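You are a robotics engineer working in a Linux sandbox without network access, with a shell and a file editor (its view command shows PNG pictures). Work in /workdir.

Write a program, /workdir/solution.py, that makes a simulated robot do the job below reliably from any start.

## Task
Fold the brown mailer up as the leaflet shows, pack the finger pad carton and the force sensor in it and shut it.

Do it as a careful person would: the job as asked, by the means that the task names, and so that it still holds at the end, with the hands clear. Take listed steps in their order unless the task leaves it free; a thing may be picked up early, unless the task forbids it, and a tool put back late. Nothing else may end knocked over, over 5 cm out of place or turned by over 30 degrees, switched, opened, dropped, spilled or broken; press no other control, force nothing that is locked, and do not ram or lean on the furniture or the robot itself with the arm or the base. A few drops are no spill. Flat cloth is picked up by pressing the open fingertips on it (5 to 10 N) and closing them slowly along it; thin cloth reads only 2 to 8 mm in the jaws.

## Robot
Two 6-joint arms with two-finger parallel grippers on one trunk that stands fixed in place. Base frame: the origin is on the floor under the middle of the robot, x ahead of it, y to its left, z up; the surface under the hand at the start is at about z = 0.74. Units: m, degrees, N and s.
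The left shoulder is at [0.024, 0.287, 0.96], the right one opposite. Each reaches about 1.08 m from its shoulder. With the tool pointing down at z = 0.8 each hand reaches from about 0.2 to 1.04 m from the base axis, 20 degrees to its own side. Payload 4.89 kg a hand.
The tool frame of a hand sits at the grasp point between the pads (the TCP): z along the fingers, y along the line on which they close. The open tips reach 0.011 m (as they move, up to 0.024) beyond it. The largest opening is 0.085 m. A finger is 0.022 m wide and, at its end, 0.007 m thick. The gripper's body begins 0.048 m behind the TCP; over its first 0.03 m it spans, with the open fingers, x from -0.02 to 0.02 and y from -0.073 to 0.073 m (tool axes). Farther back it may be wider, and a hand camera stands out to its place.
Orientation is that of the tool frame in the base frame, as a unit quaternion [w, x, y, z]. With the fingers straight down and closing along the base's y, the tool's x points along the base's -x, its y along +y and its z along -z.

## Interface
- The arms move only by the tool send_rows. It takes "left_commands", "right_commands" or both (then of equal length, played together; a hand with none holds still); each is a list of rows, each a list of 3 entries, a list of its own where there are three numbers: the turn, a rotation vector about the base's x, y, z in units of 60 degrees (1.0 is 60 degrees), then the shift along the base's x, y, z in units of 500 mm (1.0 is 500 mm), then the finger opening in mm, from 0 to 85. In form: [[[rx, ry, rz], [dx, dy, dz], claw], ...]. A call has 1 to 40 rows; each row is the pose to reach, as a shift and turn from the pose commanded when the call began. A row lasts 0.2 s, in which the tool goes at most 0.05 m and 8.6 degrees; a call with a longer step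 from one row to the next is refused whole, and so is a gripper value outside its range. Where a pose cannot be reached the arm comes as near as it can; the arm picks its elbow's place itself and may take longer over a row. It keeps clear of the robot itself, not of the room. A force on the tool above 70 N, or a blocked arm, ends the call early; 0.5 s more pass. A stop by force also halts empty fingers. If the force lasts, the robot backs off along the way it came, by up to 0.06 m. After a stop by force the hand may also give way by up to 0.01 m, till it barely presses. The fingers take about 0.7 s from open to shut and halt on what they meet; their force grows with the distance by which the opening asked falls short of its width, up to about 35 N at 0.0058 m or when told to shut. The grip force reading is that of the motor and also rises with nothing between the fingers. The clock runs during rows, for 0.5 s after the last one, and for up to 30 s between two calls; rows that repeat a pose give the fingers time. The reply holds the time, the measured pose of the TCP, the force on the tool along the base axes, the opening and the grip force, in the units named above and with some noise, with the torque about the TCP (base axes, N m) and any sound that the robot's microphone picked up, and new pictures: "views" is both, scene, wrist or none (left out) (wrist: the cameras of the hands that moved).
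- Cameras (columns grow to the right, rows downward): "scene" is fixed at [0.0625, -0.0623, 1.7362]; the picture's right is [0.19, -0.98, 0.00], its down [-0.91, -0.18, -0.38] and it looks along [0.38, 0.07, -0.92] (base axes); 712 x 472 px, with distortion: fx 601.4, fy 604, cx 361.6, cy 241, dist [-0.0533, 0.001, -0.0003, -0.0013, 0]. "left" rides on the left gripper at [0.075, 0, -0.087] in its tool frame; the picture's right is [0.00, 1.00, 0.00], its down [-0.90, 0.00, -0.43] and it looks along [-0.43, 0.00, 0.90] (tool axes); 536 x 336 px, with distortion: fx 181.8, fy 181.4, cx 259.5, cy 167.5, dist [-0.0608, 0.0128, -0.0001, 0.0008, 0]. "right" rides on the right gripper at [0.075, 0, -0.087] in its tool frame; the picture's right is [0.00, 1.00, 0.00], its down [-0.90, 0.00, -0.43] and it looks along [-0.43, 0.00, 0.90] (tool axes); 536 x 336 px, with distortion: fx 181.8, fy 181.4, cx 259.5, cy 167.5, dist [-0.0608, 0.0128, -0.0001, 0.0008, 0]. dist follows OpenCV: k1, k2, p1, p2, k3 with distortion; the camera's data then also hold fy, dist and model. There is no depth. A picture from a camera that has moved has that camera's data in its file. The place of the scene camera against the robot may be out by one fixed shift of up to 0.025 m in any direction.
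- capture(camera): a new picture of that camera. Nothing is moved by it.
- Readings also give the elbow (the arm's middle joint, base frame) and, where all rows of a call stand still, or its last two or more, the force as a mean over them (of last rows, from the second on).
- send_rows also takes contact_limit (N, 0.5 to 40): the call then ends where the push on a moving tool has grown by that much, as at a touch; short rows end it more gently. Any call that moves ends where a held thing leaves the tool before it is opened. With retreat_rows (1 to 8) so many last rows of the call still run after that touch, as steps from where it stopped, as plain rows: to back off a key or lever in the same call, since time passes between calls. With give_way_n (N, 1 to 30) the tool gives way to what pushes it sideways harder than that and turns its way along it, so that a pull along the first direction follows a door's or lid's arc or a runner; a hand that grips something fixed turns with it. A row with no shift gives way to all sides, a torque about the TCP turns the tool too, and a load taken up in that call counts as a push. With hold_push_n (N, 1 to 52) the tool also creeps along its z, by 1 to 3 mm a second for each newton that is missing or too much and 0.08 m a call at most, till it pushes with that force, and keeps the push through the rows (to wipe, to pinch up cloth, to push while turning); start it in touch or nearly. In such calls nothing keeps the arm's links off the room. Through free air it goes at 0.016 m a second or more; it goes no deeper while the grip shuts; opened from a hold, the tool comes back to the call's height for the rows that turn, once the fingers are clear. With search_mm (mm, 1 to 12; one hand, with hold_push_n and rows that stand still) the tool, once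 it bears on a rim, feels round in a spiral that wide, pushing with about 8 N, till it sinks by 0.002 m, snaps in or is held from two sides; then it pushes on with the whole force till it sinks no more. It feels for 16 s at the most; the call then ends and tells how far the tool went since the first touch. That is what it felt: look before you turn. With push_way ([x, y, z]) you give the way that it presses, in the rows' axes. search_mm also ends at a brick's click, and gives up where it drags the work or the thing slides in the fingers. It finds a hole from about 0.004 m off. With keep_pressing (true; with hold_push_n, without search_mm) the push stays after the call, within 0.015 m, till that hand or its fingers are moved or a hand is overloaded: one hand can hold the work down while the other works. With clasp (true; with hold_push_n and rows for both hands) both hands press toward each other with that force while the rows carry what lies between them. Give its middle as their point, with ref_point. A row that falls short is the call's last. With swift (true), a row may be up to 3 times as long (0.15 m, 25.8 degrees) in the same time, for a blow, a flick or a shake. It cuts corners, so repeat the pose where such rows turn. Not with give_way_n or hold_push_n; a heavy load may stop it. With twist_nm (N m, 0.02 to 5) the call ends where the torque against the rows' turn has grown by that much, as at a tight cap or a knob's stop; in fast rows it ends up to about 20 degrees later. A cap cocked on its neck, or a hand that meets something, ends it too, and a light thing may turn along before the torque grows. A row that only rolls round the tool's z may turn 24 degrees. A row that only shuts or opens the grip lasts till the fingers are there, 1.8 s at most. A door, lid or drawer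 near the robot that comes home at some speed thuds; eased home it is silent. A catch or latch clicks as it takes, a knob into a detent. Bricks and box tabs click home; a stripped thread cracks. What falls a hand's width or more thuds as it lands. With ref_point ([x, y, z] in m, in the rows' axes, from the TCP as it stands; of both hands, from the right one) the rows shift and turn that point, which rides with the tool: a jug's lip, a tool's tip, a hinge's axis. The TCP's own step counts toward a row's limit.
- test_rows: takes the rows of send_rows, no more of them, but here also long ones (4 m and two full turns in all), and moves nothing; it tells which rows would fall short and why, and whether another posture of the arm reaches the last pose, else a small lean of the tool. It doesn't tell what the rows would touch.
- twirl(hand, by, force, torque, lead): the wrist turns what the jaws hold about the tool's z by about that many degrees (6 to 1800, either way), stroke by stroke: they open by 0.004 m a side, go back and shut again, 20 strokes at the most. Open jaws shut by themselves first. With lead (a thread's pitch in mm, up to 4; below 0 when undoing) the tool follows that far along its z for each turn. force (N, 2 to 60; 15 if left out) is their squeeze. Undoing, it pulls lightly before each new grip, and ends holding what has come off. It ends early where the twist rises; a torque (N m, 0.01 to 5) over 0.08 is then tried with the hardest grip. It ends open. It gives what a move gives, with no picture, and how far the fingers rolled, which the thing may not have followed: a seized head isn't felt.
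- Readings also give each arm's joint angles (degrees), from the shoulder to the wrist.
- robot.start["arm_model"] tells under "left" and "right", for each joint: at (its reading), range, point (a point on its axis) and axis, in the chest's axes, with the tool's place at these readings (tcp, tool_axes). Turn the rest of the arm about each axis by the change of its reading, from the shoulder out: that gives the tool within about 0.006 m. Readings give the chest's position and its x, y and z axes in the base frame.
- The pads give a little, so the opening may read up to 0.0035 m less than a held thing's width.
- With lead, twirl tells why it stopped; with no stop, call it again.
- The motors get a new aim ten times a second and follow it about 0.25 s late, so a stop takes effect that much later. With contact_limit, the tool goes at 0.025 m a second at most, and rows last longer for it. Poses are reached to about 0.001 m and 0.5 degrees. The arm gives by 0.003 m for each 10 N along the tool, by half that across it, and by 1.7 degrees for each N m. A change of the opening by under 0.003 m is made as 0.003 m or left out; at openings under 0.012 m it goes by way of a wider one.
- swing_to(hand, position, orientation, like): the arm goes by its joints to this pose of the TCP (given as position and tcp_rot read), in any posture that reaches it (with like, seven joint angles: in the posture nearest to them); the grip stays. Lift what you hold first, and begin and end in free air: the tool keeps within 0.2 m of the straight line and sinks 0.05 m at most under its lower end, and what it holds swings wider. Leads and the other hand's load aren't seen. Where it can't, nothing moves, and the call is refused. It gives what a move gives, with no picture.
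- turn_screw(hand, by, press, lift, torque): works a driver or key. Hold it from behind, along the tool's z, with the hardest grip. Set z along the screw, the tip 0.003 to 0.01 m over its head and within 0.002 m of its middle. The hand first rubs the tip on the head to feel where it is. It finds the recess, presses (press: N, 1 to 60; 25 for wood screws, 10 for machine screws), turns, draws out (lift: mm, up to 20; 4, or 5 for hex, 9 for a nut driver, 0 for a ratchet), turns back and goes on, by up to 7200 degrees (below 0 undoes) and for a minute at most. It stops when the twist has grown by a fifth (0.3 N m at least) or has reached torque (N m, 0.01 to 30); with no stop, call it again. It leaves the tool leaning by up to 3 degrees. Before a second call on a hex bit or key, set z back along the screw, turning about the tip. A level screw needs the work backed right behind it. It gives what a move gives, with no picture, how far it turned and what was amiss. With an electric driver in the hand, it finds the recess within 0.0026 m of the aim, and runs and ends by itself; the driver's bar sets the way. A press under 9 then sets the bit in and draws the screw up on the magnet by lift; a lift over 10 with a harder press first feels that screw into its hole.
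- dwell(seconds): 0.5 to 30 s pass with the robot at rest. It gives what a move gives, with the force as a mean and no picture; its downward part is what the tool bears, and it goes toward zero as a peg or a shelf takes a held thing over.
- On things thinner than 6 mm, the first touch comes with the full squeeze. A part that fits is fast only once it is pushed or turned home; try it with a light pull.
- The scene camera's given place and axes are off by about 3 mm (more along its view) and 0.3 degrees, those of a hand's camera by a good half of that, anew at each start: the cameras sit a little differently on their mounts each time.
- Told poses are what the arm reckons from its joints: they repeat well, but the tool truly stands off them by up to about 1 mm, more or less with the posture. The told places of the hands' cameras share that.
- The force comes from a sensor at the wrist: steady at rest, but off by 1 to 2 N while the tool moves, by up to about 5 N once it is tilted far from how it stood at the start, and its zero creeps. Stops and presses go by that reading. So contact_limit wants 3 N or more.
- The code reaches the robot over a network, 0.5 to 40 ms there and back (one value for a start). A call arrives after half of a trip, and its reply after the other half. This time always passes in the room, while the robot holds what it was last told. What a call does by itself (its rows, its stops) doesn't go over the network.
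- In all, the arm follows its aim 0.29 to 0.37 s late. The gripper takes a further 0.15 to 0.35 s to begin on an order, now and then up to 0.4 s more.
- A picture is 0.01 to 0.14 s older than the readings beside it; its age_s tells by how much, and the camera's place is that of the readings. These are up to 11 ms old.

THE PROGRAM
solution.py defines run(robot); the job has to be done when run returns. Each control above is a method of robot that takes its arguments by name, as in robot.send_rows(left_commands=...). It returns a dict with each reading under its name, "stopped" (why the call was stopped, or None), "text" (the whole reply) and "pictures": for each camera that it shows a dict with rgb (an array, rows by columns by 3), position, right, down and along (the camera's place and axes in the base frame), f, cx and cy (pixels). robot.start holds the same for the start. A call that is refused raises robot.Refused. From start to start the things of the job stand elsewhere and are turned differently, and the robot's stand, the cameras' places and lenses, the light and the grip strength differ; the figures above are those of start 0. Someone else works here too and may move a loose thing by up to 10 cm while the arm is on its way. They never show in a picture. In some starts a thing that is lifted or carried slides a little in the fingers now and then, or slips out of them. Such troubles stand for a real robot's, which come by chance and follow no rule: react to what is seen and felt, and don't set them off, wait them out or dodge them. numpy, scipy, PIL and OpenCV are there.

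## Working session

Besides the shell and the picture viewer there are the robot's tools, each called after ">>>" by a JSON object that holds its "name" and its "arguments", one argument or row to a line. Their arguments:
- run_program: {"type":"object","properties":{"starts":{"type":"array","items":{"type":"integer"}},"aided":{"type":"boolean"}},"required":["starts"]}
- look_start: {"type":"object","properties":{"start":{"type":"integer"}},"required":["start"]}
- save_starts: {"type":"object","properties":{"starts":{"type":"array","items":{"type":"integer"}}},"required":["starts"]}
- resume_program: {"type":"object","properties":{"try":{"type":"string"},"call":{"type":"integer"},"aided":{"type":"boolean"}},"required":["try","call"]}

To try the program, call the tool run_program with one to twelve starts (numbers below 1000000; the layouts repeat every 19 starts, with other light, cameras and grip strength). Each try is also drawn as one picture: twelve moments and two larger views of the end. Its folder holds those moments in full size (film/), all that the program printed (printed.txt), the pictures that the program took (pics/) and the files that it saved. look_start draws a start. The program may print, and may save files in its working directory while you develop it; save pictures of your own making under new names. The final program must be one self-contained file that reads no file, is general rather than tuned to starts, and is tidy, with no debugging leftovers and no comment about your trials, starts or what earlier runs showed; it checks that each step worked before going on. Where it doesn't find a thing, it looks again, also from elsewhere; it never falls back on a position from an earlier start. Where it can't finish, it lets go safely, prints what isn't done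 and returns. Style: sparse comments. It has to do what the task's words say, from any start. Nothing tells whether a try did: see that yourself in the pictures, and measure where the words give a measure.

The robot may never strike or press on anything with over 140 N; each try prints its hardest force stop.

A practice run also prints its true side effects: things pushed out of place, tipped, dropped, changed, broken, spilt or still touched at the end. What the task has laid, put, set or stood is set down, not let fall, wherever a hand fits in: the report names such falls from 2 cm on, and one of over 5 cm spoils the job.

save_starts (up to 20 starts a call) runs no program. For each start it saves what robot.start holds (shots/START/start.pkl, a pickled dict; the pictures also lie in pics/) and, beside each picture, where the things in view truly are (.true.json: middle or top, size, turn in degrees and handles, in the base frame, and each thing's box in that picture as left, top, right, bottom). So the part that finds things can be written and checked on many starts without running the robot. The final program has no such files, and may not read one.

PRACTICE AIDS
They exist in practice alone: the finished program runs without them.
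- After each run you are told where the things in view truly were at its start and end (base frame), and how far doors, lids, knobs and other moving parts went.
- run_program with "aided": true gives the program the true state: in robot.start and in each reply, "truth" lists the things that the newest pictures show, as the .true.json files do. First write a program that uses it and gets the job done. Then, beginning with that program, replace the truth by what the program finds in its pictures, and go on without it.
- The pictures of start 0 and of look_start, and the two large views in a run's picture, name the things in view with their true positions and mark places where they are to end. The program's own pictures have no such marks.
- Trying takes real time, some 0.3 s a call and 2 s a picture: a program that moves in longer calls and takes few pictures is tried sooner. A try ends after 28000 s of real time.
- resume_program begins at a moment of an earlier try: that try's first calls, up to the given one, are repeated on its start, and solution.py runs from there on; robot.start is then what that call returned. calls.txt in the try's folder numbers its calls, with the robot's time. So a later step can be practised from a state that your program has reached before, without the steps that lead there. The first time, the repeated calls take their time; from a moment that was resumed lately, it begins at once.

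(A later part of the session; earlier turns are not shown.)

```bash
cd /workdir && cat src/a_head.py src/b_model.py src/e_arms.py
```

```text
"""Folds the brown mailer, packs the carton and the force sensor, and shuts the lid.

Lengths are in mm and angles in degrees. The mailer's frame has X along its long
side, Y toward its lid and z up from the table.
"""
import re
from collections import namedtuple
from contextlib import suppress

import cv2
import numpy as np
from scipy.spatial import cKDTree
from scipy.spatial.transform import Rotation

TABLE = 740.
X, Y, Z = np.eye(3)
HANDS = ('left', 'right')
SIDE = {'left': -1, 'right': 1}
OTHER = {'left': 'right', 'right': 'left'}


class Stuck(Exception):
    """A step could not be done."""


class Slipped(Stuck):
    """What a hand gripped has left it."""


def vec(*values):
    return np.array(values, float)


def sin(a):
    return np.sin(np.radians(a))


def cos(a):
    return np.cos(np.radians(a))


def wrap(a, period=360):
    return (a + period / 2) % period - period / 2


def spin(rotvec):
    return cv2.Rodrigues(np.radians(np.asarray(rotvec, float)))[0]


def turn(axis, a):
    return spin(np.asarray(axis, float) * a / np.linalg.norm(axis))


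def rotvec(R):
    return np.degrees(Rotation.from_matrix(R).as_rotvec())


# ---------------------------------------------------------------- the mailer

HALF_CARD = 1.5
WALL_Y = 46.4
WALL_X = 93.3
LID_Z = 64.4
LID_DEPTH = 89.8


def make_panels():
    """name -> (parent, point on the crease, axis of the crease, outline when flat)"""
    def rect(x0, x1, y0, y1):
        return np.array([(x0, y0), (x1, y0), (x1, y1), (x0, y1)])

    ear = np.array([(89.7, 49), (129, 49), (132.8, 53), (132.8, 92), (106, 107.2), (89.7, 107.2)])
    wing = np.array([(82, 111), (95, 113.5), (110, 122), (125, 137), (136.3, 150), (136.3, 173), (82, 192.5)])
    tuck = np.array([(-78, 199.1), (78, 199.1), (78, 236), (71.5, 249.5), (58, 255.5),
                     (-58, 255.5), (-71.5, 249.5), (-78, 236)])
    inner = np.array([(163.1, -43.8), (224.2, -40.9), (224.2, 40.9), (163.1, 43.8)])
    panels = {
        'base': (None, None, None, rect(-WALL_X, WALL_X, -WALL_Y, WALL_Y)),
        'front wall': ('base', -WALL_Y * Y, -X, rect(-90, 90, -109.6, -WALL_Y)),
        'back wall': ('base', WALL_Y * Y, X, rect(-90, 90, WALL_Y, 109.3)),
        'lid': ('back wall', 109.3 * Y, X, rect(-82.5, 82.5, 109.3, 199.1)),
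        'tuck': ('lid', 199.1 * Y, X, tuck),
    }
    for side, g in SIDE.items():
        for name, parent, x, outline in (
                ('front ear', 'front wall', 89.7, ear * (1, -1)),
                ('back ear', 'back wall', 89.7, ear),
                ('wing', 'lid', 82, wing),
                ('outer wall', 'base', WALL_X, rect(WALL_X, 156.3, -48, 48)),
                ('wall top', side + ' outer wall', 156.3, rect(156.3, 163.1, -44, 44)),
                ('inner wall', side + ' wall top', 163.1, inner)):
            panels[f'{side} {name}'] = (parent, g * x * X, -g * Y, outline * (g, 1))
    return panels


def along_outline(outline, spacing):
    """Points along a polygon, with the direction of the edge at each."""
    points, ways = [], []
    for a, b in zip(outline, np.roll(outline, -1, 0)):
        length = np.linalg.norm(b - a)
        n = max(1, int(length / spacing))
        points += [(*(a + (b - a) * (k + .5) / n), 0) for k in range(n)]
        ways += [(*((b - a) / length), 0)] * n
    return np.array(points), np.array(ways)


PANELS = make_panels()
RIMS = {name: along_outline(panel[3], 5) for name, panel in PANELS.items()}
SLABS = {name: np.array([(x, y, z) for x, y in panel[3] for z in (-HALF_CARD, HALF_CARD)])
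         for name, panel in PANELS.items()}
RIM_POINTS, RIM_WAYS = (np.vstack(part) for part in zip(*RIMS.values()))
RIM_PANEL = np.concatenate([[k] * len(rim[0]) for k, rim in enumerate(RIMS.values())])


def place(shape):
    """Axes and origin of each panel; shape holds x, y, yaw and the angles of the creases."""
    R = turn(Z, shape['yaw']) @ spin((shape.get('roll', 0), shape.get('pitch', 0), 0))
    placed = {'base': (R, vec(shape['x'], shape['y'], TABLE + HALF_CARD + shape.get('z', 0)))}
    for name, (parent, pivot, axis, _) in PANELS.items():
        if parent:
            R, t = placed[parent]
            fold = spin(axis * shape.get(name, 0))
            placed[name] = (R @ fold, t + R @ (pivot - fold @ pivot))
    return placed


def to_world(placed, panel, points):
    """World places of points given on the flat blank, each on the panel with that index."""
    R, t = (np.array(part) for part in zip(*placed.values()))
    return np.einsum('nij,nj->ni', R[panel], points) + t[panel]


def footprint(x, y, yaw):
    return RIM_POINTS[:, :2] @ turn(Z, yaw)[:2, :2].T + (x, y)


# ---------------------------------------------------------------- moving

Aim = namedtuple('Aim', 'point axes opening', defaults=(None, None, None))
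STILL = Aim()
OPEN = 85


def tip_length(opening):
    """How far the fingertips reach beyond the TCP."""
    return float(np.interp(opening, [0, 20, 40, 60, 73, 85], [24, 24.1, 22.4, 18.8, 15.2, 10.8]))


def tip_reach(R, way):
    """How far the shut fingertips stand out from their middle along way."""
    return 11 * abs(R[:, 0] @ way) + 7 * abs(R[:, 1] @ way)


def tool(lean=0, toward=(0, 1), camera=(0, -1)):
    """Fingers down with the camera on one side, then the wrist leant toward a level direction."""
    side = vec(*camera, 0) / np.hypot(*camera)
    return turn(np.cross(Z, (*toward, 0)), lean) @ np.column_stack([side, np.cross(-Z, side), -Z])


def lean_and_twist(R):
    """Splits tool axes so that blending them never swings the camera round the far side of the wrist."""
    axis = np.cross(-Z, R[:, 2])
    lean = axis / max(np.linalg.norm(axis), 1e-9) * np.degrees(np.arctan2(np.linalg.norm(axis), -R[2, 2]))
    side = spin(-lean) @ R[:, 0]
    return vec(lean[0], lean[1], np.degrees(np.arctan2(-side[1], -side[0])))


def from_lean_and_twist(angles):
    return spin((*angles[:2], 0)) @ turn(Z, angles[2]) @ tool(camera=(-1, 0))


class Arms:
    """Moves the hands through lists of aims in the base frame; what an aim leaves out stays as it is."""

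    def __init__(self, robot):
        self.robot = robot
        self.reply = robot.start
        self.aim = {hand: Aim(*self.pose(hand), min(self.opening(hand), OPEN)) for hand in HANDS}
        self.clicks = 0
        self.gripped = {}

    def pose(self, hand):
        w, x, y, z = self.reply[hand + '_tcp_rot']
        return vec(*self.reply[hand + '_position']) * 1000, Rotation.from_quat([x, y, z, w]).as_matrix()

    def opening(self, hand):
        return self.reply[hand + '_opening'] * 1000

    def tip(self, hand):
        point, axes = self.pose(hand)
        return point + axes[:, 2] * tip_length(self.opening(hand))

    def wait(self, seconds):
        self.reply = self.robot.dwell(seconds=seconds)

    def sync(self, hand):
        self.aim[hand] = Aim(*self.pose(hand), self.aim[hand].opening)

    def rows(self, hand, path, step, swing):
        rows, last = [], self.aim[hand]
        for aim in path:
            aim = Aim(*(old if new is None else new for old, new in zip(last, aim)))
            a, b = lean_and_twist(last.axes), lean_and_twist(aim.axes)
            turned = np.linalg.norm((b - a)[:2]) + abs((b - a)[2])
            n = max(1, int(np.ceil(max(np.linalg.norm(aim.point - last.point) / step, turned / swing) - 1e-6)))
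            rows += [Aim(last.point + (aim.point - last.point) * t, from_lean_and_twist(a + (b - a) * t), aim.opening)
                     for t in np.arange(1, n + 1) / n]
            last = aim
        return rows

    def send(self, rows, **options):
        commands = {
            hand + '_commands': [[(rotvec(row.axes @ self.aim[hand].axes.T) / 60).tolist(),
                                  ((row.point - self.aim[hand].point) / 500).tolist(),
                                  float(np.clip(row.opening, 0, OPEN))] for row in part]
            for hand, part in rows.items()}
        try:
            self.reply = self.robot.send_rows(views='none', **commands, **options)
        except self.robot.Refused as refusal:
            raise Stuck(f'a move was refused: {refusal}') from None
        self.clicks += len(re.findall(r'heard:.*click', self.reply['text']))
        stop = self.reply['stopped'] or ('out of reach' if 'out of reach' in self.reply['text'] else None)
        named = re.search(r'row (\d+)', stop or '')
        count = len(next(iter(rows.values())))
        done = min(int(named.group(1)), count) if named else count
        for hand, part in rows.items():
            self.aim[hand] = part[done - 1]
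            if stop or 'hold_push_n' in options:
                self.sync(hand)
        for hand, least in list(self.gripped.items()):
            if self.aim[hand].opening > least:
                del self.gripped[hand]
            elif self.opening(hand) < least:
                del self.gripped[hand]
                raise Slipped(f'the {hand} hand lost its grip')
        return stop, done

    def play(self, paths, step=40, swing=8, **options):
        """Gives why the move ended early, or None. Card that was only pushed may leave the fingers."""
        losses = 0
        while paths:
            rows = {hand: self.rows(hand, path, step, swing) for hand, path in paths.items()}
            count = max(map(len, rows.values()))
            rows = {hand: part + part[-1:] * (count - len(part)) for hand, part in rows.items()}
            n = min([40, count] + [k for hand, part in rows.items() for k, row in enumerate(part)
                                   if np.linalg.norm(rotvec(row.axes @ self.aim[hand].axes.T)) > 165])
            stop, done = self.send({hand: part[:n] for hand, part in rows.items()}, **options)
            if stop:
                losses += 1
                if 'left the tool' not in stop or losses > 5:
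                    return stop
                done -= 1
            paths = {hand: part[done:] for hand, part in rows.items() if part[done:]}
        return None

    def move(self, paths, **options):
        stop = self.play(paths, **options)
        if stop:
            raise Stuck(stop)

    def go(self, hand, *path, **options):
        self.move({hand: path}, **options)

    def touch(self, hand, *path, force=3, **options):
        """Moves till the tool meets something; tells whether it did."""
        stop = self.play({hand: path}, contact_limit=force, **options)
        if stop and 'force' not in stop:
            raise Stuck(stop)
        return bool(stop)

    def grip(self, hand, opening, least, most):
        """Closes the fingers; tells whether they stopped on something, and from then on watches for a slip."""
        self.go(hand, Aim(opening=opening), STILL)
        if least < self.opening(hand) < most:
            self.gripped[hand] = least
        return hand in self.gripped

    def press(self, hand, force, seconds, **options):
        self.go(hand, *[STILL] * round(seconds / .2), hold_push_n=force, push_way=[0, 0, -1], **options)

    def lift(self, hand, height):
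        """Straight up into free air, where the arm's pose tells again what it was last told."""
        point = self.aim[hand].point
        self.go(hand, Aim(vec(*point[:2], max(point[2] + 15, TABLE + height))), STILL)
        self.sync(hand)

    def withdraw(self, hand):
        """Lets go of whatever the hand has and backs it out along its fingers."""
        point, axes, opening = self.aim[hand]
        self.gripped.pop(hand, None)
        if point[2] < TABLE + 170:
            held = self.opening(hand) > opening + 1.5
            self.play({hand: [Aim(point + 4 * Z, None, min(self.opening(hand) + 14 * held, OPEN)), STILL, STILL]})
            self.play({hand: [Aim(point + 4 * Z - 110 * axes[:, 2]), STILL]}, step=15)
            self.sync(hand)
```

```bash
cd /workdir && cat src/f_job.py
```

```text
# ---------------------------------------------------------------- the job

ITEMS = {'force sensor': (find_sensor, 45), 'finger pad carton': (find_carton, 70)}
HAND_CAMERA_ERROR = [.3] * 3 + [2.5] * 3
SCENE_CAMERA_ERROR = [.5] * 3 + [20] * 3
GENTLE = {'contact_limit': 20}
GRIP_X = 219


class Station:
    """What is known of the table, the mailer and the items, and how it is kept up to date."""

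    def __init__(self, robot):
        self.robot = robot
        self.arms = Arms(robot)
        self.fixes = {camera: np.zeros(6) for camera in ('scene', *HANDS)}
        self.shape = None
        self.edge = None
        self.free_table = None
        self.items = {}
        self.loose = {}

    def world(self, point):
        return vec(self.shape['x'], self.shape['y'], TABLE) + turn(Z, self.shape['yaw']) @ point

    def local(self, point):
        return turn(Z, -self.shape['yaw']) @ (point - self.world(np.zeros(3)))

    def at(self, R, point, opening=0):
        """The aim that puts the middle of the fingertips at a point; R and point in the mailer's frame."""
        return Aim(self.world(point - R[:, 2] * tip_length(opening)), turn(Z, self.shape['yaw']) @ R, opening)

    def angle(self, crease):
        return self.shape.get(crease, 0)

    def views(self, *cameras):
        return [View(self.robot.capture(camera=camera)['pictures'][camera], self.fixes[camera])
                for camera in cameras or self.fixes]

    def lookout(self, hand, x, y, height, camera=(-1, 0), lean=0):
        """A pose to look from, in the base frame."""
        return Aim(vec(x, y, TABLE + height), tool(lean, (0, -SIDE[hand]), camera), OPEN)

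    def survey(self):
        """Finds the blank, the table's edge and the items, and calibrates the cameras on the blank."""
        views = [View(self.robot.start['pictures'][camera], fix) for camera, fix in self.fixes.items()]
        for x, spread in ((400, 450), (550, 200), (350, 250), (500, 400)):
            shape, match = find_blank(views)
            if match > .5 and self.calibrate(shape):
                return
            self.arms.move({hand: [self.lookout(hand, x, -SIDE[hand] * spread, 300), STILL] for hand in HANDS})
            views = self.views()
        raise Stuck('the flat mailer was not found')

    def calibrate(self, shape):
        x, y = footprint(shape['x'], shape['y'], shape['yaw']).mean(0)
        x, views = np.clip(x, 400, 540), []
        for spread, height, side in ((210, 150, (0, 1)), (140, 150, (0, -1)), (330, 260, (-1, 0))):
            self.arms.move({hand: [self.lookout(hand, x, y - g * spread, height, (side[0], g * side[1]),
                                                20 * abs(side[0])), STILL] for hand, g in SIDE.items()})
            views += self.views(*HANDS)
        views += self.views('scene')
        errors = [(fix, SCENE_CAMERA_ERROR if camera == 'scene' else HAND_CAMERA_ERROR)
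                  for camera, fix in self.fixes.items()]
        for fix in self.fixes.values():
            fix[:] = 0
        anywhere = {'x': 30, 'y': 30, 'yaw': 5}
        shape = fit(views[:-1], find_blank(views[:-1])[0], anywhere, reaches=(20, 12, 8, 5))[0]
        self.shape, agree, _ = fit(views, shape, anywhere, errors, reaches=(20, 12, 8, 5, 3, 2, 2))
        edges = [edge for edge in (find_edge(view, self.shape) for view in views[-3:]) if edge]
        if agree < .6 or not edges:
            return False
        self.edge = float(np.median(edges))
        self.free_table = np.max([view.plan(view.pale, (0, -800), (900, 1600), 0, 10) for view in views], 0)
        for name in ITEMS:
            self.seek(name, views)
        return True

    def seek(self, name, views=None):
        """Searches the whole table for an item, from further places if need be."""
        find = ITEMS[name][0]
        for x, spread in ((400, 450), (550, 300), (380, 200), (None, None)):
            pose, clear = find(views or self.views(), vec(self.edge - 10, -700), (540, 1400))
            if clear > 1.2:
                self.items[name] = pose
                return
            if x:
                self.arms.move({hand: [self.lookout(hand, x, -g * spread, 300), STILL] for hand, g in SIDE.items()})
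                views = None
        raise Stuck(f'the {name} was not found')

    def look(self, *cameras, folded=None):
        """Updates the mailer's place and its loose creases; folded maps creases to the angles they may have."""
        views = self.views(*cameras)
        free = {'x': 15, 'y': 15, 'yaw': 5, **self.loose}
        shape = self.shape
        for wide in (False, True):
            for key, span in (('x', 120), ('y', 120), ('yaw', 45)) * 3 * wide:
                shape = scan(views, shape, key, shape[key] + np.linspace(-span, span, 31))
            for crease, angles in (folded or {}).items():
                shape = scan(views, shape, crease, angles)
                free[crease] = 10
            found, agree, doubt = fit(views, shape, free)
            if agree > .5 and max(doubt['x'], doubt['y']) < 1.5:
                self.shape = found
                return views
        if cameras:
            return self.look(folded=folded)
        raise Stuck('the mailer was not seen where it should be')

    def rest(self, *hands):
        """Takes hands to their places beside the mailer, from where they see it."""
        self.arms.move({hand: [self.at(tool(25, (SIDE[hand], 0)), vec(SIDE[hand] * 240, -10, 175)), STILL]
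                        for hand in hands or HANDS})


class Handler(Station):
    """Moves the items and the flat blank about the table."""

    def hand_for(self, name):
        leftmost = max(self.items, key=lambda other: self.items[other][1])
        return 'left' if name == leftmost else 'right'

    # Items

    def item_aim(self, pose, height, opening, width):
        R = turn(Z, pose[2]) @ tool(8, (0, -1))
        return Aim(vec(*pose[:2], TABLE + height) - R[:, 2] * tip_length(width), R, opening)

    def pick(self, name, hand):
        """Takes an item from the table, the carton by its ends; gives the pose at which it was gripped."""
        find, width = ITEMS[name]
        opening = min(width + 25, OPEN)
        height = 110
        for _ in range(8):
            x, y, yaw = self.items[name]
            pose = vec(x, y, wrap(yaw + 90, 180) - 90 if find is find_carton else -90)
            self.arms.go(hand, self.item_aim(pose, height, opening, width), STILL)
            seen, clear = find(self.views(hand), pose[:2] - 130, (260, 260))
            if clear < 1.2:
                self.arms.lift(hand, 260)
                self.seek(name)
                height = 110
                continue
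            self.items[name] = seen
            if np.linalg.norm(seen[:2] - pose[:2]) > 12:
                continue
            if height > 40:
                height = 40
                continue
            pose = vec(*seen[:2], pose[2] + (wrap(seen[2] - pose[2], 180) if find is find_carton else 0))
            self.arms.go(hand, self.item_aim(pose, 26, opening, width))
            if not self.arms.touch(hand, self.item_aim(pose, 5, opening, width), force=6):
                if self.arms.grip(hand, width - 8, width - 4.5, width + 2.5):
                    return pose
                self.arms.go(hand, Aim(opening=opening))
            self.arms.lift(hand, 110)
            height = 110
        raise Stuck(f'the {name} could not be picked up')

    def park(self, name, hand, keep_out):
        """Sets an item down at the nearest clear spot on its hand's side."""
        width = ITEMS[name][1]
        x, y = np.meshgrid(np.arange(0, 900, 10), np.arange(-800, 800, 10), indexing='ij')
        clear = cv2.erode(cv2.morphologyEx(self.free_table, cv2.MORPH_CLOSE, np.ones((3, 3))), np.ones((9, 9))) > .5
        near = np.hypot(x - self.items[name][0], y - self.items[name][1]) < 90
        usable = (clear | near) & (x > max(self.edge + 70, 330)) & (x < self.goal()[0] + 190) & (SIDE[hand] * y < 0)
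        spots = np.column_stack([x[usable], y[usable]])
        others = [pose[:2] for other, pose in self.items.items() if other != name]
        spots = spots[(gap(spots, keep_out) > width * .6 + 35) & (gap(spots, others) > 130)]
        if not len(spots):
            raise Stuck(f'there is no room to put the {name} aside')
        pose = self.pick(name, hand)
        spot = vec(*spots[gap(spots, [pose[:2]]).argmin()], -90)
        with suppress(Slipped):
            self.arms.go(hand, *(self.item_aim(p, 18, None, width) for p in (pose, spot)), step=20)
            self.arms.touch(hand, self.item_aim(spot, 4, None, width))
        self.arms.go(hand, Aim(opening=min(width + 20, OPEN)), STILL)
        self.arms.lift(hand, 130)
        pose, clear = ITEMS[name][0](self.views(hand), self.arms.tip(hand)[:2] - 130, (260, 260))
        self.items[name] = pose
        self.arms.lift(hand, 230)
        if clear < 1.2:
            self.seek(name)

    # Laying the blank square in front of the robot

    def goal(self):
        return vec(max(420, self.edge + 100), 0, -90)

    def drag_path(self):
        """Poses of the blank on its way to the goal; it leaves the leaflet's side first."""
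        change = vec(*(self.shape[key] for key in ('x', 'y', 'yaw'))) - self.goal()
        change[2] = wrap(change[2])
        return [self.goal() + change * (max(0, 1 - t / .35), 1 - t, 1 - t) for t in np.linspace(0, 1, 21)]

    def clear_the_way(self):
        for _ in range(10):
            path = self.drag_path()
            spots = [(g * x, y) for g in (-1, 1) for x in (GRIP_X, 235) for y in (-55, 55)]
            work = [(g * x, y) for g in (-1, 1) for x in (250, 280) for y in (-30, 0, 30)]
            work += [(-x, y) for x in (100, 130, 160) for y in (200, 230, 260)]
            keep_out = np.vstack([footprint(*pose) for pose in path] +
                                 [spots @ turn(Z, pose[2])[:2, :2].T + pose[:2] for pose in path] +
                                 [work @ turn(Z, path[-1][2])[:2, :2].T + path[-1][:2]])
            in_the_way = [name for name, pose in self.items.items()
                          if gap([pose[:2]], keep_out)[0] < ITEMS[name][1] * .6 + 15]
            if not in_the_way:
                return
            self.park(in_the_way[0], self.hand_for(in_the_way[0]), keep_out)
        raise Stuck('the items stay in the way of the blank')

    def pinch(self, hand):
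        """Takes the end of an inner wall by its side edges; tells whether it is held.

        One finger comes down beside the wall and pushes it, so that the other is sure to clear it.
        """
        g = SIDE[hand]
        upright = tool(camera=(-g, 0))

        def finger_at(y, z, roll=4.5, x=GRIP_X + 9):
            R = turn(X, -roll) @ upright
            return self.at(R, vec(g * x, y, z) - turn(X, -roll) @ Y * OPEN / 2, OPEN)

        for height in (130, 45):
            before = self.world(g * GRIP_X * X)
            self.arms.go(hand, finger_at(46, height), STILL)
            self.look(hand, 'scene')
            if np.linalg.norm(self.world(g * GRIP_X * X) - before) > 20:
                return False
        self.arms.go(hand, finger_at(46, 22), step=15)
        if self.arms.touch(hand, finger_at(46, 6), force=5):
            return False
        floor = 0
        if self.arms.touch(hand, finger_at(46, -3), step=2):
            floor = self.local(self.arms.tip(hand))[2] - sin(4.5) * OPEN / 2
        if floor > 2.4:
            return False
        z = floor + 1
        self.arms.go(hand, finger_at(46, z), finger_at(39.5, z), finger_at(39.2, z, 0), finger_at(38.5, z, 0), STILL,
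                     finger_at(39.5, z, 0), finger_at(39.5, z, 0, GRIP_X), STILL, step=2, swing=1.5)
        return self.arms.grip(hand, 78, 81.5, 84.5)

    def held_aim(self, hand, pose, height=0):
        """Where the hand has to be for the blank in it to lie at pose."""
        point, axes, _ = self.arms.aim[hand]
        return Aim(vec(*pose[:2], TABLE + height) + turn(Z, pose[2]) @ self.local(point),
                   turn(Z, pose[2] - self.shape['yaw']) @ axes)

    def lay_out(self):
        """Drags the blank to the goal; the left hand ends holding it by the left inner wall."""
        for _ in range(15):
            self.clear_the_way()
            hand = 'right' if wrap(self.shape['yaw'] + 90) > 30 else 'left'
            away = OTHER[hand]
            self.arms.move({hand: [Aim(opening=OPEN)], away: [self.lookout(away, 430, -SIDE[away] * 470, 260, lean=25)]})
            if self.pinch(hand):
                self.look(hand, 'scene')
                self.drag(hand, self.drag_path())
                off = self.drag_path()[0] - self.goal()
                if 'left' in self.arms.gripped and (np.abs(off) < (8, 15, 3)).all():
                    return
            self.arms.go(hand, Aim(opening=OPEN), STILL)
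            self.arms.lift(hand, 200)
        raise Stuck('the blank could not be laid square')

    def drag(self, hand, path):
        """Slides the gripped mailer through a list of poses, as far as the grip lasts."""
        aims = [self.held_aim(hand, pose, 1) for pose in path]
        with suppress(Slipped):
            self.arms.go(hand, *aims, step=15, swing=3)
        reached = gap([aim.point for aim in aims], [self.arms.aim[hand].point]).argmin()
        self.shape.update(zip(('x', 'y', 'yaw'), path[reached]))
        self.look()


def gap(points, others):
    """The distance from each point to the nearest of the others."""
    return cKDTree(others).query(points)[0]
```

```bash
cd /workdir && cat src/g_fold.py; cat dev/r1.py dev/log.py dev/lg.sh dev/mkres.py dev/x.py
```

```text
class Job(Handler):
    """The folds in the leaflet's order. Card springs back, so most creases are overfolded and held a while."""

    def behind(self, R, pivot, flat, inward, r, angle):
        """Shut fingertips on the outside of a flap, r from its crease; flat and inward hold at angle 0."""
        normal = inward * cos(angle) - flat * sin(angle)
        point = pivot + r * (flat * cos(angle) + inward * sin(angle))
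        return self.at(R, point - normal * (HALF_CARD + tip_reach(R, normal)))

    def expect(self, crease, low, high=180):
        if not low <= self.angle(crease) <= high:
            raise Stuck(f'the {crease} stands at {self.angle(crease):.0f} degrees')

    def press_at(self, hand, R, x, y, z, force, opening=0):
        """Comes down on a spot and keeps pressing on it."""
        self.arms.go(hand, self.at(R, vec(x, y, z + 25), opening))
        self.arms.go(hand, self.at(R, vec(x, y, z + 3 + tip_reach(R, Z)), opening), **GENTLE)
        self.arms.press(hand, force, 2.6, keep_pressing=True)
        if abs(self.local(self.arms.tip(hand))[2] - z) > 9:
            raise Stuck('the fingers did not bear on the card')

    # The front wall, which then serves as a handle

    def wall_aim(self, hand, angle, opening=0, r=36, rise=0, swing=22):
        g = SIDE[hand]
        R = turn(X, 90 - angle) @ turn(Y, g * swing) @ tool(camera=(g, 0))
        aim = self.at(R, vec(g * 28, -WALL_Y - r * cos(angle), HALF_CARD + r * sin(angle) + rise))
        return aim._replace(opening=opening)

    def grip_card(self, hand, most=6):
        if not self.arms.grip(hand, 0, 1, most):
            raise Stuck(f'the {hand} hand missed the card')

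    def grip_front(self, hand, swing=22):
        angle = self.angle('front wall')
        self.arms.go(hand, *(self.wall_aim(hand, angle, 35, r, swing=swing) for r in (120, 75)))
        self.arms.go(hand, self.wall_aim(hand, angle, 35, swing=swing), **GENTLE)
        self.grip_card(hand)

    def hold_front(self, hand):
        self.grip_front(hand)
        self.arms.go(hand, self.wall_aim(hand, 88), STILL)

    def free_front(self, hand, angle, swing=22):
        self.arms.go(hand, self.wall_aim(hand, angle, swing=swing), STILL, Aim(opening=35), STILL,
                     self.wall_aim(hand, angle, 35, 120, swing=swing), step=25)
        self.shape['front wall'] = angle

    def fork_front(self):
        """The left hand lifts the blank so that the right one can get a finger under the front wall."""
        arms = self.arms
        self.lay_out()
        held = arms.aim['left'].point

        def fork(angle, opening):
            return self.wall_aim('right', angle, opening, 43, swing=0)

        def shifted_fork(*shift):
            aim = fork(45, 60)
            return aim._replace(point=aim.point + turn(Z, self.shape['yaw']) @ shift)

        arms.go('right', shifted_fork(100, -30, 170), shifted_fork(60, -50, 110))
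        arms.go('left', Aim(held + 80 * Z), step=15)
        arms.go('right', shifted_fork(0, -50, 10))
        arms.go('right', shifted_fork(0, 0, 5), **GENTLE)
        arms.gripped.clear()
        arms.go('left', Aim(held + 15 * Z), step=15)
        arms.go('right', *(fork(45, opening) for opening in (45, 30, 15)))
        self.grip_card('right', 14)
        arms.go('left', Aim(held), STILL, Aim(opening=OPEN), STILL, step=15)
        arms.lift('left', 100)
        self.rest('left')
        arms.go('right', *(fork(a, 0) for a in (*range(50, 116, 5), *range(110, 59, -10))), STILL, Aim(opening=35),
                STILL, self.wall_aim('right', 60, 35, 100, swing=0))
        self.loose['front wall'] = 5
        self.look(folded={'front wall': range(0, 100, 5)})

    def fold_front(self):
        if self.angle('front wall') < 35:
            self.fork_front()
            self.expect('front wall', 35)
        self.grip_front('right', swing=0)
        start = self.angle('front wall')
        self.arms.go('right', *(self.wall_aim('right', a, swing=0) for a in np.linspace(start, 140, 18)))
        self.arms.wait(6)
        self.arms.go('right', *(self.wall_aim('right', a, swing=0) for a in np.linspace(135, 88, 7)))
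        self.free_front('right', 82, swing=0)
        self.rest('right')
        self.look(folded={'front wall': range(0, 100, 5)})
        self.expect('front wall', 72)

    # The back wall, raised by the lid with the left fingers as a bar

    def bar_aim(self, angle, x=-55, slack=0):
        R = tool(np.interp(angle, [85, 130], [62, 30]), (-1, 0), (1, 0))
        normal = vec(0, -sin(angle), cos(angle))
        return self.behind(R, vec(x, WALL_Y, HALF_CARD) - normal * (slack + 30 * max(-R[:, 2] @ normal, 0)),
                           Y, Z, 180, angle)

    def sweep_bar(self, start, peak, seconds, end):
        self.arms.go('left', *(self.bar_aim(a) for a in np.arange(start, peak, 4)), self.bar_aim(peak))
        self.arms.wait(seconds)
        self.arms.go('left', *(self.bar_aim(a) for a in np.arange(peak, end, -7)), self.bar_aim(end))

    def raise_back(self):
        """The right hand tips the blank up to let the bar under the tuck flap, then holds the base down."""
        arms, bar, rest = self.arms, tool(62, (-1, 0), (1, 0)), self.angle('front wall')

        def tipped(by):
            return self.wall_aim('right', rest - by, rise=.7 * by, swing=0)

        arms.go('left', self.at(bar, vec(-200, 200, 120)))
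        self.grip_front('right', swing=0)
        arms.go('right', *map(tipped, range(5, 36, 5)))
        arms.go('left', self.at(bar, vec(-110, 226, 30)))
        arms.go('left', self.at(bar, vec(-90, 226, 15)), self.at(bar, vec(-55, 226, 15)), **GENTLE)
        arms.go('right', *map(tipped, range(30, 4, -5)), STILL, Aim(opening=30), STILL,
                self.wall_aim('right', rest - 5, 30, 90, swing=0))
        arms.go('right', self.at(tool(12, (.5, -1)), vec(35, 0, 110)))
        self.press_at('right', tool(12, (.5, -1)), 35, 0, 3, 20)
        self.sweep_bar(14, 94, 4, 45)
        arms.lift('right', 130)
        self.shape['back wall'] = 50

    def fold_back(self):
        self.loose.update({'back wall': 5, 'lid': 2, 'tuck': 2})
        if self.angle('back wall') < 30:
            self.raise_back()
        else:
            self.arms.go('left', *(self.bar_aim(self.angle('back wall') - 10, x, 10) for x in (-200, -55)))
        self.arms.go('right', self.at(tool(camera=(1, 0)), vec(190, 0, 130), 70))
        self.press_at('right', tool(camera=(1, 0)), 190, 0, 3, 25, 70)
        self.sweep_bar(self.angle('back wall'), 147, 6, 70)
        self.arms.go('left', self.bar_aim(70, -170, 6), self.at(tool(45, (-1, 0), (1, 0)), vec(-220, 40, 200)))
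        self.arms.lift('right', 130)
        self.rest()
        self.look(folded={'back wall': range(0, 100, 4)})
        self.expect('back wall', 70)

    # The ears

    def fold_ear(self, hand, end):
        g, e = SIDE[hand], -1 if end == 'front' else 1
        skew, lean, offset = (.22, 48, .7) if end == 'front' else (-.1, 58, 3)
        bar = tool(lean, (g, skew), (-g, -skew))

        def push(angle):
            return self.behind(bar, vec(g * 89.7, e * (WALL_Y + offset), 22), g * X, -e * Y, 30, angle)

        self.arms.go(hand, *(self.at(bar, vec(g * x, e * y, z))
                             for x, y, z in ((170, 0, 100), (156, 40, 30), (150, 72, 26))), push(-30))
        self.arms.go(hand, *map(push, range(-15, 162, 8)), **GENTLE)
        self.arms.wait(5)
        self.arms.go(hand, *map(push, range(150, 69, -16)), self.at(bar, vec(g * 150, e * 15, 35)))
        self.shape[f'{hand} {end} ear'] = 85

    def fold_ears(self, hand):
        self.hold_front(OTHER[hand])
        for end in ('front', 'back'):
            self.fold_ear(hand, end)
        self.arms.lift(hand, 100)
        self.free_front(OTHER[hand], 84)
        self.rest()
        self.look()

    # The side walls, rolled over the ears

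    def roll_side(self, hand):
        """The holder lifts the mailer to let the other hand under the side flap, which that hand then rolls in."""
        arms, g, holder = self.arms, SIDE[hand], OTHER[hand]
        rest, clicks = self.angle('front wall'), arms.clicks

        def leant(lean):
            return turn(X, np.interp(lean, [35, 48], [8, 0])) @ tool(lean, (g, 0))

        def tips(x, z, lean=0, opening=0):
            return self.at(leant(lean), vec(g * x, 0, z), opening)

        def astride(inner, outer, z):
            return tips((inner + outer) / 2, z, 0, outer - inner)

        def raising(angle):
            return self.behind(leant(np.interp(angle, [50, 90], [48, 35])), vec(g * WALL_X, 0, HALF_CARD), g * X, Z,
                               np.interp(angle, [14, 60], [115, 105]), angle)

        def rolling(angle):
            return self.behind(leant(np.interp(angle, [0, 80], [35, 0])), vec(g * (WALL_X - angle / 40), 0, LID_Z),
                               Z, -g * X, 42, angle)

        arms.go(hand, tips(260, 70, 54), tips(250, 11, 54))
        self.grip_front(holder)
        arms.go(holder, self.wall_aim(holder, rest, rise=50), step=15)
        arms.go(hand, tips(211, 11, 54), **GENTLE)
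        arms.go(holder, self.wall_aim(holder, rest, rise=10), self.wall_aim(holder, 88), step=15)
        arms.go(hand, tips(205, 20, 52), tips(200, 32, 50), tips(194, 44, 48), tips(186, 57, 48),
                *map(raising, range(38, 91, 6)), **GENTLE)
        arms.go(hand, *map(rolling, range(0, 89, 8)), **GENTLE)
        arms.go(hand, *(astride(49, 49 + opening, 69) for opening in (15, 30, 45, 60)))
        arms.go(hand, astride(49, 109, 60), astride(50, 107, 50), astride(53, 106, 40), astride(58, 103, 32),
                astride(64, 100, 26), step=5)
        for inner, outer in ((72, 97), (78, 96), (83, 95), (90, 90)):
            arms.go(hand, astride(inner, outer, 24), STILL, STILL)
        arms.go(hand, Aim(opening=30), STILL, tips(90, 85, 0, 30))
        for crease in ('outer wall', 'wall top', 'inner wall'):
            self.shape[f'{hand} {crease}'] = 90
        if self.angle('back wall') < 85:
            self.push_upright(hand)
        arms.go(hand, tips(88, 85, 10))
        arms.go(hand, tips(88, 72, 10), **GENTLE)
        arms.press(hand, 20, 2.4)
        arms.lift(hand, 130)
        self.free_front(holder, 88)
        self.rest()
        self.look(folded={f'{hand} outer wall': range(0, 91, 5)})
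        self.expect(f'{hand} outer wall', 85)
        print('clicks', arms.clicks - clicks)

    def push_upright(self, hand):
        """Stands the back wall up, so that its ear slips down under the wall top."""
        g = SIDE[hand]
        bar = tool(62, (g, .35), (-g, -.35))

        def push(angle, x=75):
            return self.behind(bar, vec(g * x, WALL_Y, HALF_CARD), Y, Z, 42, angle)

        way = [self.at(tool(20, (g, 0)), vec(g * 170, -5, 120)), self.at(bar, vec(g * 200, 60, 100)),
               self.at(bar, vec(g * 170, 90, 45)), push(58, 120), push(58)]
        self.arms.go(hand, *way)
        self.arms.go(hand, *map(push, range(64, 93, 4)), STILL, STILL, contact_limit=30)
        self.arms.go(hand, *way[::-1])
        self.shape['back wall'] = 88

    # Packing

    def pack(self, name):
        arms, hand, width = self.arms, self.hand_for(name), ITEMS[name][1]
        g = SIDE[hand]
        level = tool(8, (0, -1))
        x, lean = (34, 14) if width > 50 else (46, 20)
        leant = turn(Y, -g * lean) @ level

        def carry(R, x, y, z):
            return self.at(R, vec(g * x, y, z), width)._replace(opening=None)

        pose = self.pick(name, hand)
        arms.go(hand, self.item_aim(pose, 100, None, width), carry(level, 190, -10, 100), carry(leant, x, 3, 100))
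        arms.go(hand, carry(leant, x, 3, 28), **GENTLE)
        arms.touch(hand, carry(leant, x, 3, 5))
        point, axes, _ = arms.aim[hand]
        arms.go(hand, Aim(opening=width + 7), STILL, Aim(point - 100 * axes[:, 2]), step=25)
        self.views(hand)
        self.rest(hand)
        self.look()

    # The lid

    def fold_tuck(self):
        arms, side, R = self.arms, tool(76, (-1, 0), (1, 0)), tool(14, (1, -.6))

        def hold(x, z):
            return self.at(side, vec(-x, WALL_Y, z), 36)

        def push(angle):
            return self.behind(R, vec(-35, WALL_Y, LID_Z + LID_DEPTH), Z, -Y, 38, angle)

        arms.go('left', self.at(tool(45, (-1, 0), (1, 0)), vec(-200, WALL_Y, 150), 36), hold(160, 105))
        arms.go('left', hold(100, 87), hold(70, 78), contact_limit=10)
        self.grip_card('left')
        arms.go('right', self.at(R, vec(150, 40, 240)), self.at(R, vec(-35, 78, 240)), push(-25))
        arms.go('right', *map(push, np.linspace(-15, 100, 16)), **GENTLE)
        arms.go('right', *map(push, np.linspace(90, 35, 7)), self.at(R, vec(150, 40, 230)))
        arms.go('left', Aim(opening=36), STILL, hold(165, 105),
                self.at(tool(45, (-1, 0), (1, 0)), vec(-200, WALL_Y, 150), 36), step=25)
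        self.rest()
        self.look(folded={'tuck': range(0, 100, 5)})
        self.expect('tuck', 30)

    def pin(self, hand):
        """Holds the box down by the top of a side wall."""
        g = SIDE[hand]
        R = tool(12, (g, -.5), (g, 0))
        self.arms.go(hand, self.at(tool(20, (g, 0)), vec(g * 190, -10, 140)), self.at(R, vec(g * 150, -8, 120)))
        self.press_at(hand, R, g * 100, -8, LID_Z + HALF_CARD, 30)

    def unpin(self, hand):
        self.arms.lift(hand, 130)
        self.arms.go(hand, self.at(tool(20, (SIDE[hand], 0)), vec(SIDE[hand] * 200, 0, 150)))

    def fold_wing(self, hand):
        """One finger pushes the wing round while the other stays behind the lid."""
        g, wing = SIDE[hand], f'{hand} wing'
        R = tool(68, (g, 0), (-g, 0))

        def pads(x, front, rear, z=106):
            return self.at(R, vec(g * x, (front + rear) / 2, z), rear - front)

        def push(angle):
            r = np.interp(angle, [20, 70], [45, 36])
            x = 82 + r * cos(angle) + HALF_CARD * sin(angle) + 4 * min(1, angle / 90)
            front = WALL_Y - r * sin(angle) + HALF_CARD * cos(angle) + np.interp(angle, [83, 97], [7, 0])
            return pads(x, front, max(front, 49) if angle > 40 else front)

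        self.pin(OTHER[hand])
        self.arms.go(hand, pads(175, 72, 72, 130), pads(127, 72, 72))
        self.arms.go(hand, *map(push, np.linspace(0, 160, 24)), **GENTLE)
        self.arms.wait(5)
        self.arms.go(hand, *map(push, np.linspace(150, 85, 7)), pads(140, 8, 52, 125), pads(190, 8, 52, 150))
        self.unpin(OTHER[hand])
        self.rest()
        self.loose[wing] = 5
        self.look(folded={wing: range(0, 120, 5)})
        self.expect(wing, 80)

    def shut_lid(self):
        """The open fingers sit astride the crease of the tuck flap and steer it in behind the front wall."""
        arms, R, opening = self.arms, tool(5, (1, 0), (1, 0)), 46

        def astride(angle, *shift):
            bend = np.interp(angle, [0, 30, 55, 68, 80], [100, 108, 118, 118, 100])
            lid, tuck = np.tan(np.radians([angle, 180 - angle - bend]))
            room = opening - (angle > 20) * HALF_CARD * (1 / cos(angle) + 1 / abs(cos(angle + bend)))
            drop = room / (lid + tuck)
            point = vec(0, WALL_Y - LID_DEPTH * sin(angle) + drop * lid + HALF_CARD / cos(angle) - opening / 2,
                        LID_Z + LID_DEPTH * cos(angle) - drop)
            return self.at(R, point + (shift or 0), opening)

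        def on_lid(angle, r):
            return self.at(R, vec(0, WALL_Y - r * sin(angle) - opening / 2, LID_Z + r * cos(angle) + HALF_CARD), opening)

        self.pin('left')
        arms.go('right', self.at(tool(20, (1, 0)), vec(190, 15, 210), opening), self.at(R, vec(150, 25, 215), opening),
                astride(0, 0, 10, 60))
        arms.go('right', astride(0, 0, 6, 0), **GENTLE)
        arms.go('right', *map(astride, range(0, 49, 4)), **GENTLE)
        arms.go('right', *map(astride, range(50, 73, 2)), **GENTLE)
        arms.go('right', *(on_lid(*p) for p in ((74, 52), (76, 62), (78, 70), (82, 74), (87, 76))), **GENTLE)
        for force in (6, 12):
            arms.press('right', force, 2.4)
        arms.wait(5)
        arms.lift('right', 170)
        self.unpin('left')
        self.rest()
        self.shape.update({'tuck': 88, 'lid': 90})
        self.look(folded={'lid': range(0, 96, 3)})
        self.expect('lid', 86)

    # Keeping going

    def let_go(self):
        for hand in HANDS:
            self.arms.withdraw(hand)
        if self.shape:
            self.rest()

    def attempt(self, step, *arguments):
        """Does a step; after trouble it lets go, looks again and repeats it."""
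        for tries_left in range(4, -1, -1):
            try:
                return step(*arguments)
            except Stuck:
                if not tries_left:
                    raise
                self.let_go()
                self.look(folded={crease: self.angle(crease) + np.arange(-90, 91, 5) for crease in self.loose})


STEPS = [('fold_front',), ('fold_back',), ('fold_ears', 'left'), ('fold_ears', 'right'), ('roll_side', 'right'), ('roll_side', 'left'), ('pack', 'force sensor'), ('pack', 'finger pad carton'), ('fold_tuck',), ('fold_wing', 'left'), ('fold_wing', 'right'), ('shut_lid',)]
def run(robot):
    J = Job(robot)
    try:
        J.survey()
        for s in STEPS: J.attempt(getattr(J, s[0]), *s[1:])
        print('done', J.robot.t)
    except Stuck as e: print('stuck', e)


# ---- dev logging
import json as _json, time as _time, traceback as _tb
np.set_printoptions(precision=1, suppress=True, linewidth=200)
_PV = {'front wall': (0, -46.4), 'back wall': (0, 46.4), 'left outer wall': (-93.3, 0), 'right outer wall': (93.3, 0), 'lid': (0, 109.3), 'tuck flap': (0, 199.1), 'left wall top': (-156.3, 0), 'right wall top': (156.3, 0), 'left inner wall': (-163.1, 0), 'right inner wall': (163.1, 0)}
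def _short(k): return ''.join(w[0] for w in k.split())
def _true_pose(T):
    m = T['brown mailer']; P, Q = [(0, 0)], [m['centre'][:2]]
    for k, t in T.items():
        n = k.replace('brown mailer ', '')
        if n in _PV and t['pivot'][2] < .7435: P.append(_PV[n]); Q.append(t['pivot'][:2])
    P = np.array(P, float); Q = np.array(Q) * 1000; a, b = P - P.mean(0), Q - Q.mean(0)
    yaw = np.degrees(np.arctan2((a[:, 0] * b[:, 1] - a[:, 1] * b[:, 0]).sum(), (a * b).sum())) if len(P) > 1 else m['yaw']
    yaw = m['yaw'] + np.clip(wrap(yaw - m['yaw']), -.5, .5)
    return vec(*(Q.mean(0) - turn(Z, yaw)[:2, :2] @ P.mean(0)), yaw)
class _Spy:
    def __init__(s, robot):
        s.r = robot; s.start = robot.start; s.Refused = robot.Refused; s.n = 0; s.T = {}; s.t = 0; s.out = open('log.txt', 'w'); s.seen = set()
    def log(s, *a): s.out.write(f'[{s.n} {s.t:.0f}s] ' + ' '.join(map(str, a)) + '\n'); s.out.flush()
    def call(s, name, **k):
        s.n += 1; r = getattr(s.r, name)(**k); s.t = r.get('t', s.t)
        if name == 'capture':
            for t in r.get('truth', []): s.T[t['name']] = t
        else:
            s.T = {}
            import inspect
            fr = [f for f in inspect.stack() if isinstance(f.frame.f_locals.get('self'), Station) and f.function != '_w']
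            hs = [h for h in HANDS if h + '_commands' in k]; J = s.job
            s.log('   ', fr[0].function if fr else '', fr[0].lineno if fr else '', name[:1], len(k[hs[0] + '_commands']) if hs else '', *[f"{h[0]} {J.local(vec(*r[h + '_position']) * 1000 + Rotation.from_quat(np.roll(r[h + '_tcp_rot'], -1)).as_matrix()[:, 2] * tip_length(r[h + '_opening'] * 1000)) if J.shape else ''} o{r[h + '_opening'] * 1000:.1f} F{vec(*r[h + '_contact_force'])}" for h in HANDS],
                  (r['stopped'] or '')[:90], *[l[:160] for l in r['text'].split('\n') if l.startswith('heard') or 'out of reach' in l])
            key = re.sub(r'[\d.]+', '', r['stopped'] or '')
            if key not in s.seen: s.seen.add(key); s.log('TEXT', r['text'][:400].replace('\n', ' | '))
        return r
    def capture(s, **k): return s.call('capture', **k)
    def send_rows(s, **k): return s.call('send_rows', **k)
    def dwell(s, **k): return s.call('dwell', **k)
_FITS = []
_fit = fit
def fit(*a, **k):
    r = _fit(*a, **k); _FITS.append(r); return r
def _state(J):
    return dict(n=J.robot.n, shape=J.shape and {k: float(v) for k, v in J.shape.items()}, fixes={k: v.tolist() for k, v in J.fixes.items()}, edge=J.edge, items={k: v.tolist() for k, v in J.items.items()}, loose=J.loose, opening={h: float(a.opening) for h, a in J.arms.aim.items()}, aim={h: [a.point.tolist(), a.axes.tolist()] for h, a in J.arms.aim.items()})
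def _report(J, name):
    S = J.robot; T = S.T; sh = J.shape; txt = ''
    if sh:
        txt = f"{vec(sh['x'], sh['y'], sh['yaw'])} " + ' '.join(f'{_short(k)}={v:.1f}' for k, v in sh.items() if k not in ('x', 'y', 'yaw'))
        if _FITS: txt += f" agree {_FITS[-1][1]:.2f} doubt {vec(*_FITS[-1][2].values())} fits {len(_FITS)}"
        if 'brown mailer' in T:
            e = vec(sh['x'], sh['y'], sh['yaw']) - _true_pose(T); e[2] = wrap(e[2]); m = T['brown mailer']
            txt += f" | ERR {e} z{m['centre'][2] * 1000 - 741.5:.0f} t{m['tilt']} " + ' '.join(f"{_short(k[13:])}={t['now']}" for k, t in sorted(T.items()) if 'now' in t and abs(t['now']) > 1.5)
    _FITS.clear(); S.log(name, txt)
def _spy_on(name, after=None):
    cls = next(c for c in Job.__mro__ if name in c.__dict__); f = getattr(cls, name)
    def _w(J, *a, **k):
        S = J.robot; brief = ' '.join(x for x in a if isinstance(x, str))
        if name != 'look':
            S.log('>', name, brief); open('states.txt', 'a').write(_json.dumps(dict(step=f'{name} {brief}', **_state(J))) + '\n')
        try: r = f(J, *a, **k)
        except Stuck as e:
            _report(J, f'STUCK {name}: {e}'); print(f'[{S.n}] STUCK', name, brief, str(e)[:100]); raise
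        if name in ('look', 'calibrate'): _report(J, name + ' ' + brief)
        if after: after(J, r, *a)
        return r
    setattr(cls, name, _w)
def _items(J, r, *a):
    T = J.robot.T; J.robot.log('items', *[f"{_short(n)} {p} " + (f"err {p[:2] - vec(*T[n]['centre'][:2]) * 1000}" if n in T else '') for n, p in J.items.items()], 'edge', J.edge)
for _n in ('look', 'pinch', 'lay_out', 'pick', 'fold_front', 'fold_back', 'raise_back', 'fold_ears', 'fold_ear', 'roll_side', 'pack', 'fold_tuck', 'fold_wing', 'shut_lid', 'hold_front', 'push_upright', 'bring_back'):
    if hasattr(Job, _n): _spy_on(_n)
for _n in ('seek', 'park'): _spy_on(_n, _items)
_spy_on('calibrate', lambda J, r, *a: J.robot.log('fixes', *[np.array2string(v, precision=2) for v in J.fixes.values()], r))
for _n, (_f, _wd) in list(ITEMS.items()):
    def _g(views, corner, size, floor=0, _f=_f, _n=_n):
        p, c = _f(views, corner, size, floor); T = _SPY.T
        _SPY.log('find', _short(_n), p, f'{c:.1f}', f"err {p[:2] - vec(*T[_n]['centre'][:2]) * 1000} yaw {T[_n]['yaw']} tilt {T[_n]['tilt']} z {T[_n]['centre'][2]}" if _n in T else ''); return p, c
    globals()[_f.__name__] = _g; ITEMS[_n] = (_g, _wd)
_init = Station.__init__
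def _new(J, robot):
    global _SPY
    _SPY = _Spy(robot); _SPY.job = J; _init(J, _SPY)
Station.__init__ = _new
def _restore(J, st):
    J.shape = st['shape']; J.edge = st['edge']; J.loose = st['loose']; J.items = {k: vec(*v) for k, v in st['items'].items()}; J.robot.n = st['n']
    J.free_table = np.ones((90, 160), np.float32)
    for k, v in st['fixes'].items(): J.fixes[k][:] = v
    for h, o in st['opening'].items(): J.arms.aim[h] = Aim(vec(*st['aim'][h][0]), np.array(st['aim'][h][1]), o)
#!/bin/bash
# lg.sh run_start from to [grep]
awk -v a=$2 -v b=$3 '{n=substr($1,2)+0; if(n>=a&&n<=b)print}' /workdir/runs/$1/log.txt | grep -v TEXT | grep -E "${4:-.}" | sed 's/  */ /g; s/\[ /[/g; s/ \]/]/g; s/stopped in row/STOP/' | cut -c1-${W:-200}
"mkres.py run call body.py -> builds solution.py that restores the last state saved at or before call"
import sys, json, subprocess
run, call, body = sys.argv[1], int(sys.argv[2]), sys.argv[3]
st = [s for s in map(json.loads, open(f'/workdir/runs/{run}/states.txt')) if s['n'] <= call][-1]
exact = st['n'] == call; st['n'] = call; print(st['step'], exact)
open('/workdir/dev/_res.py', 'w').write(f"_ST = {st!r}\ndef _resume(robot, **opening):\n    J = Job(robot); _restore(J, _ST)\n    for h in HANDS:\n        if not {exact}: J.arms.aim[h] = Aim(*J.arms.pose(h), opening.get(h, 0 if J.arms.opening(h) < 5 else J.arms.opening(h)))\n    return J\n")
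subprocess.run(['/workdir/src/build.sh', 'dev/log.py', 'dev/_res.py', body])
def run(robot):
    J = _resume(robot); arms = J.arms; g = -1; hand = 'left'
    J.views('right', 'left', 'scene'); _report(J, 'T')
    for a in range(0, 89, 8):
        arms.play({hand: [J.behind(tool(np.interp(a, [0, 80], [35, 0]), (g, 0)), vec(g * (93 - a / 45), 0, LID_Z), Z, -g * X, 42, a), STILL, STILL]})
        J.views('right'); _report(J, f'T{a}')
    J.views('left', 'scene')
```

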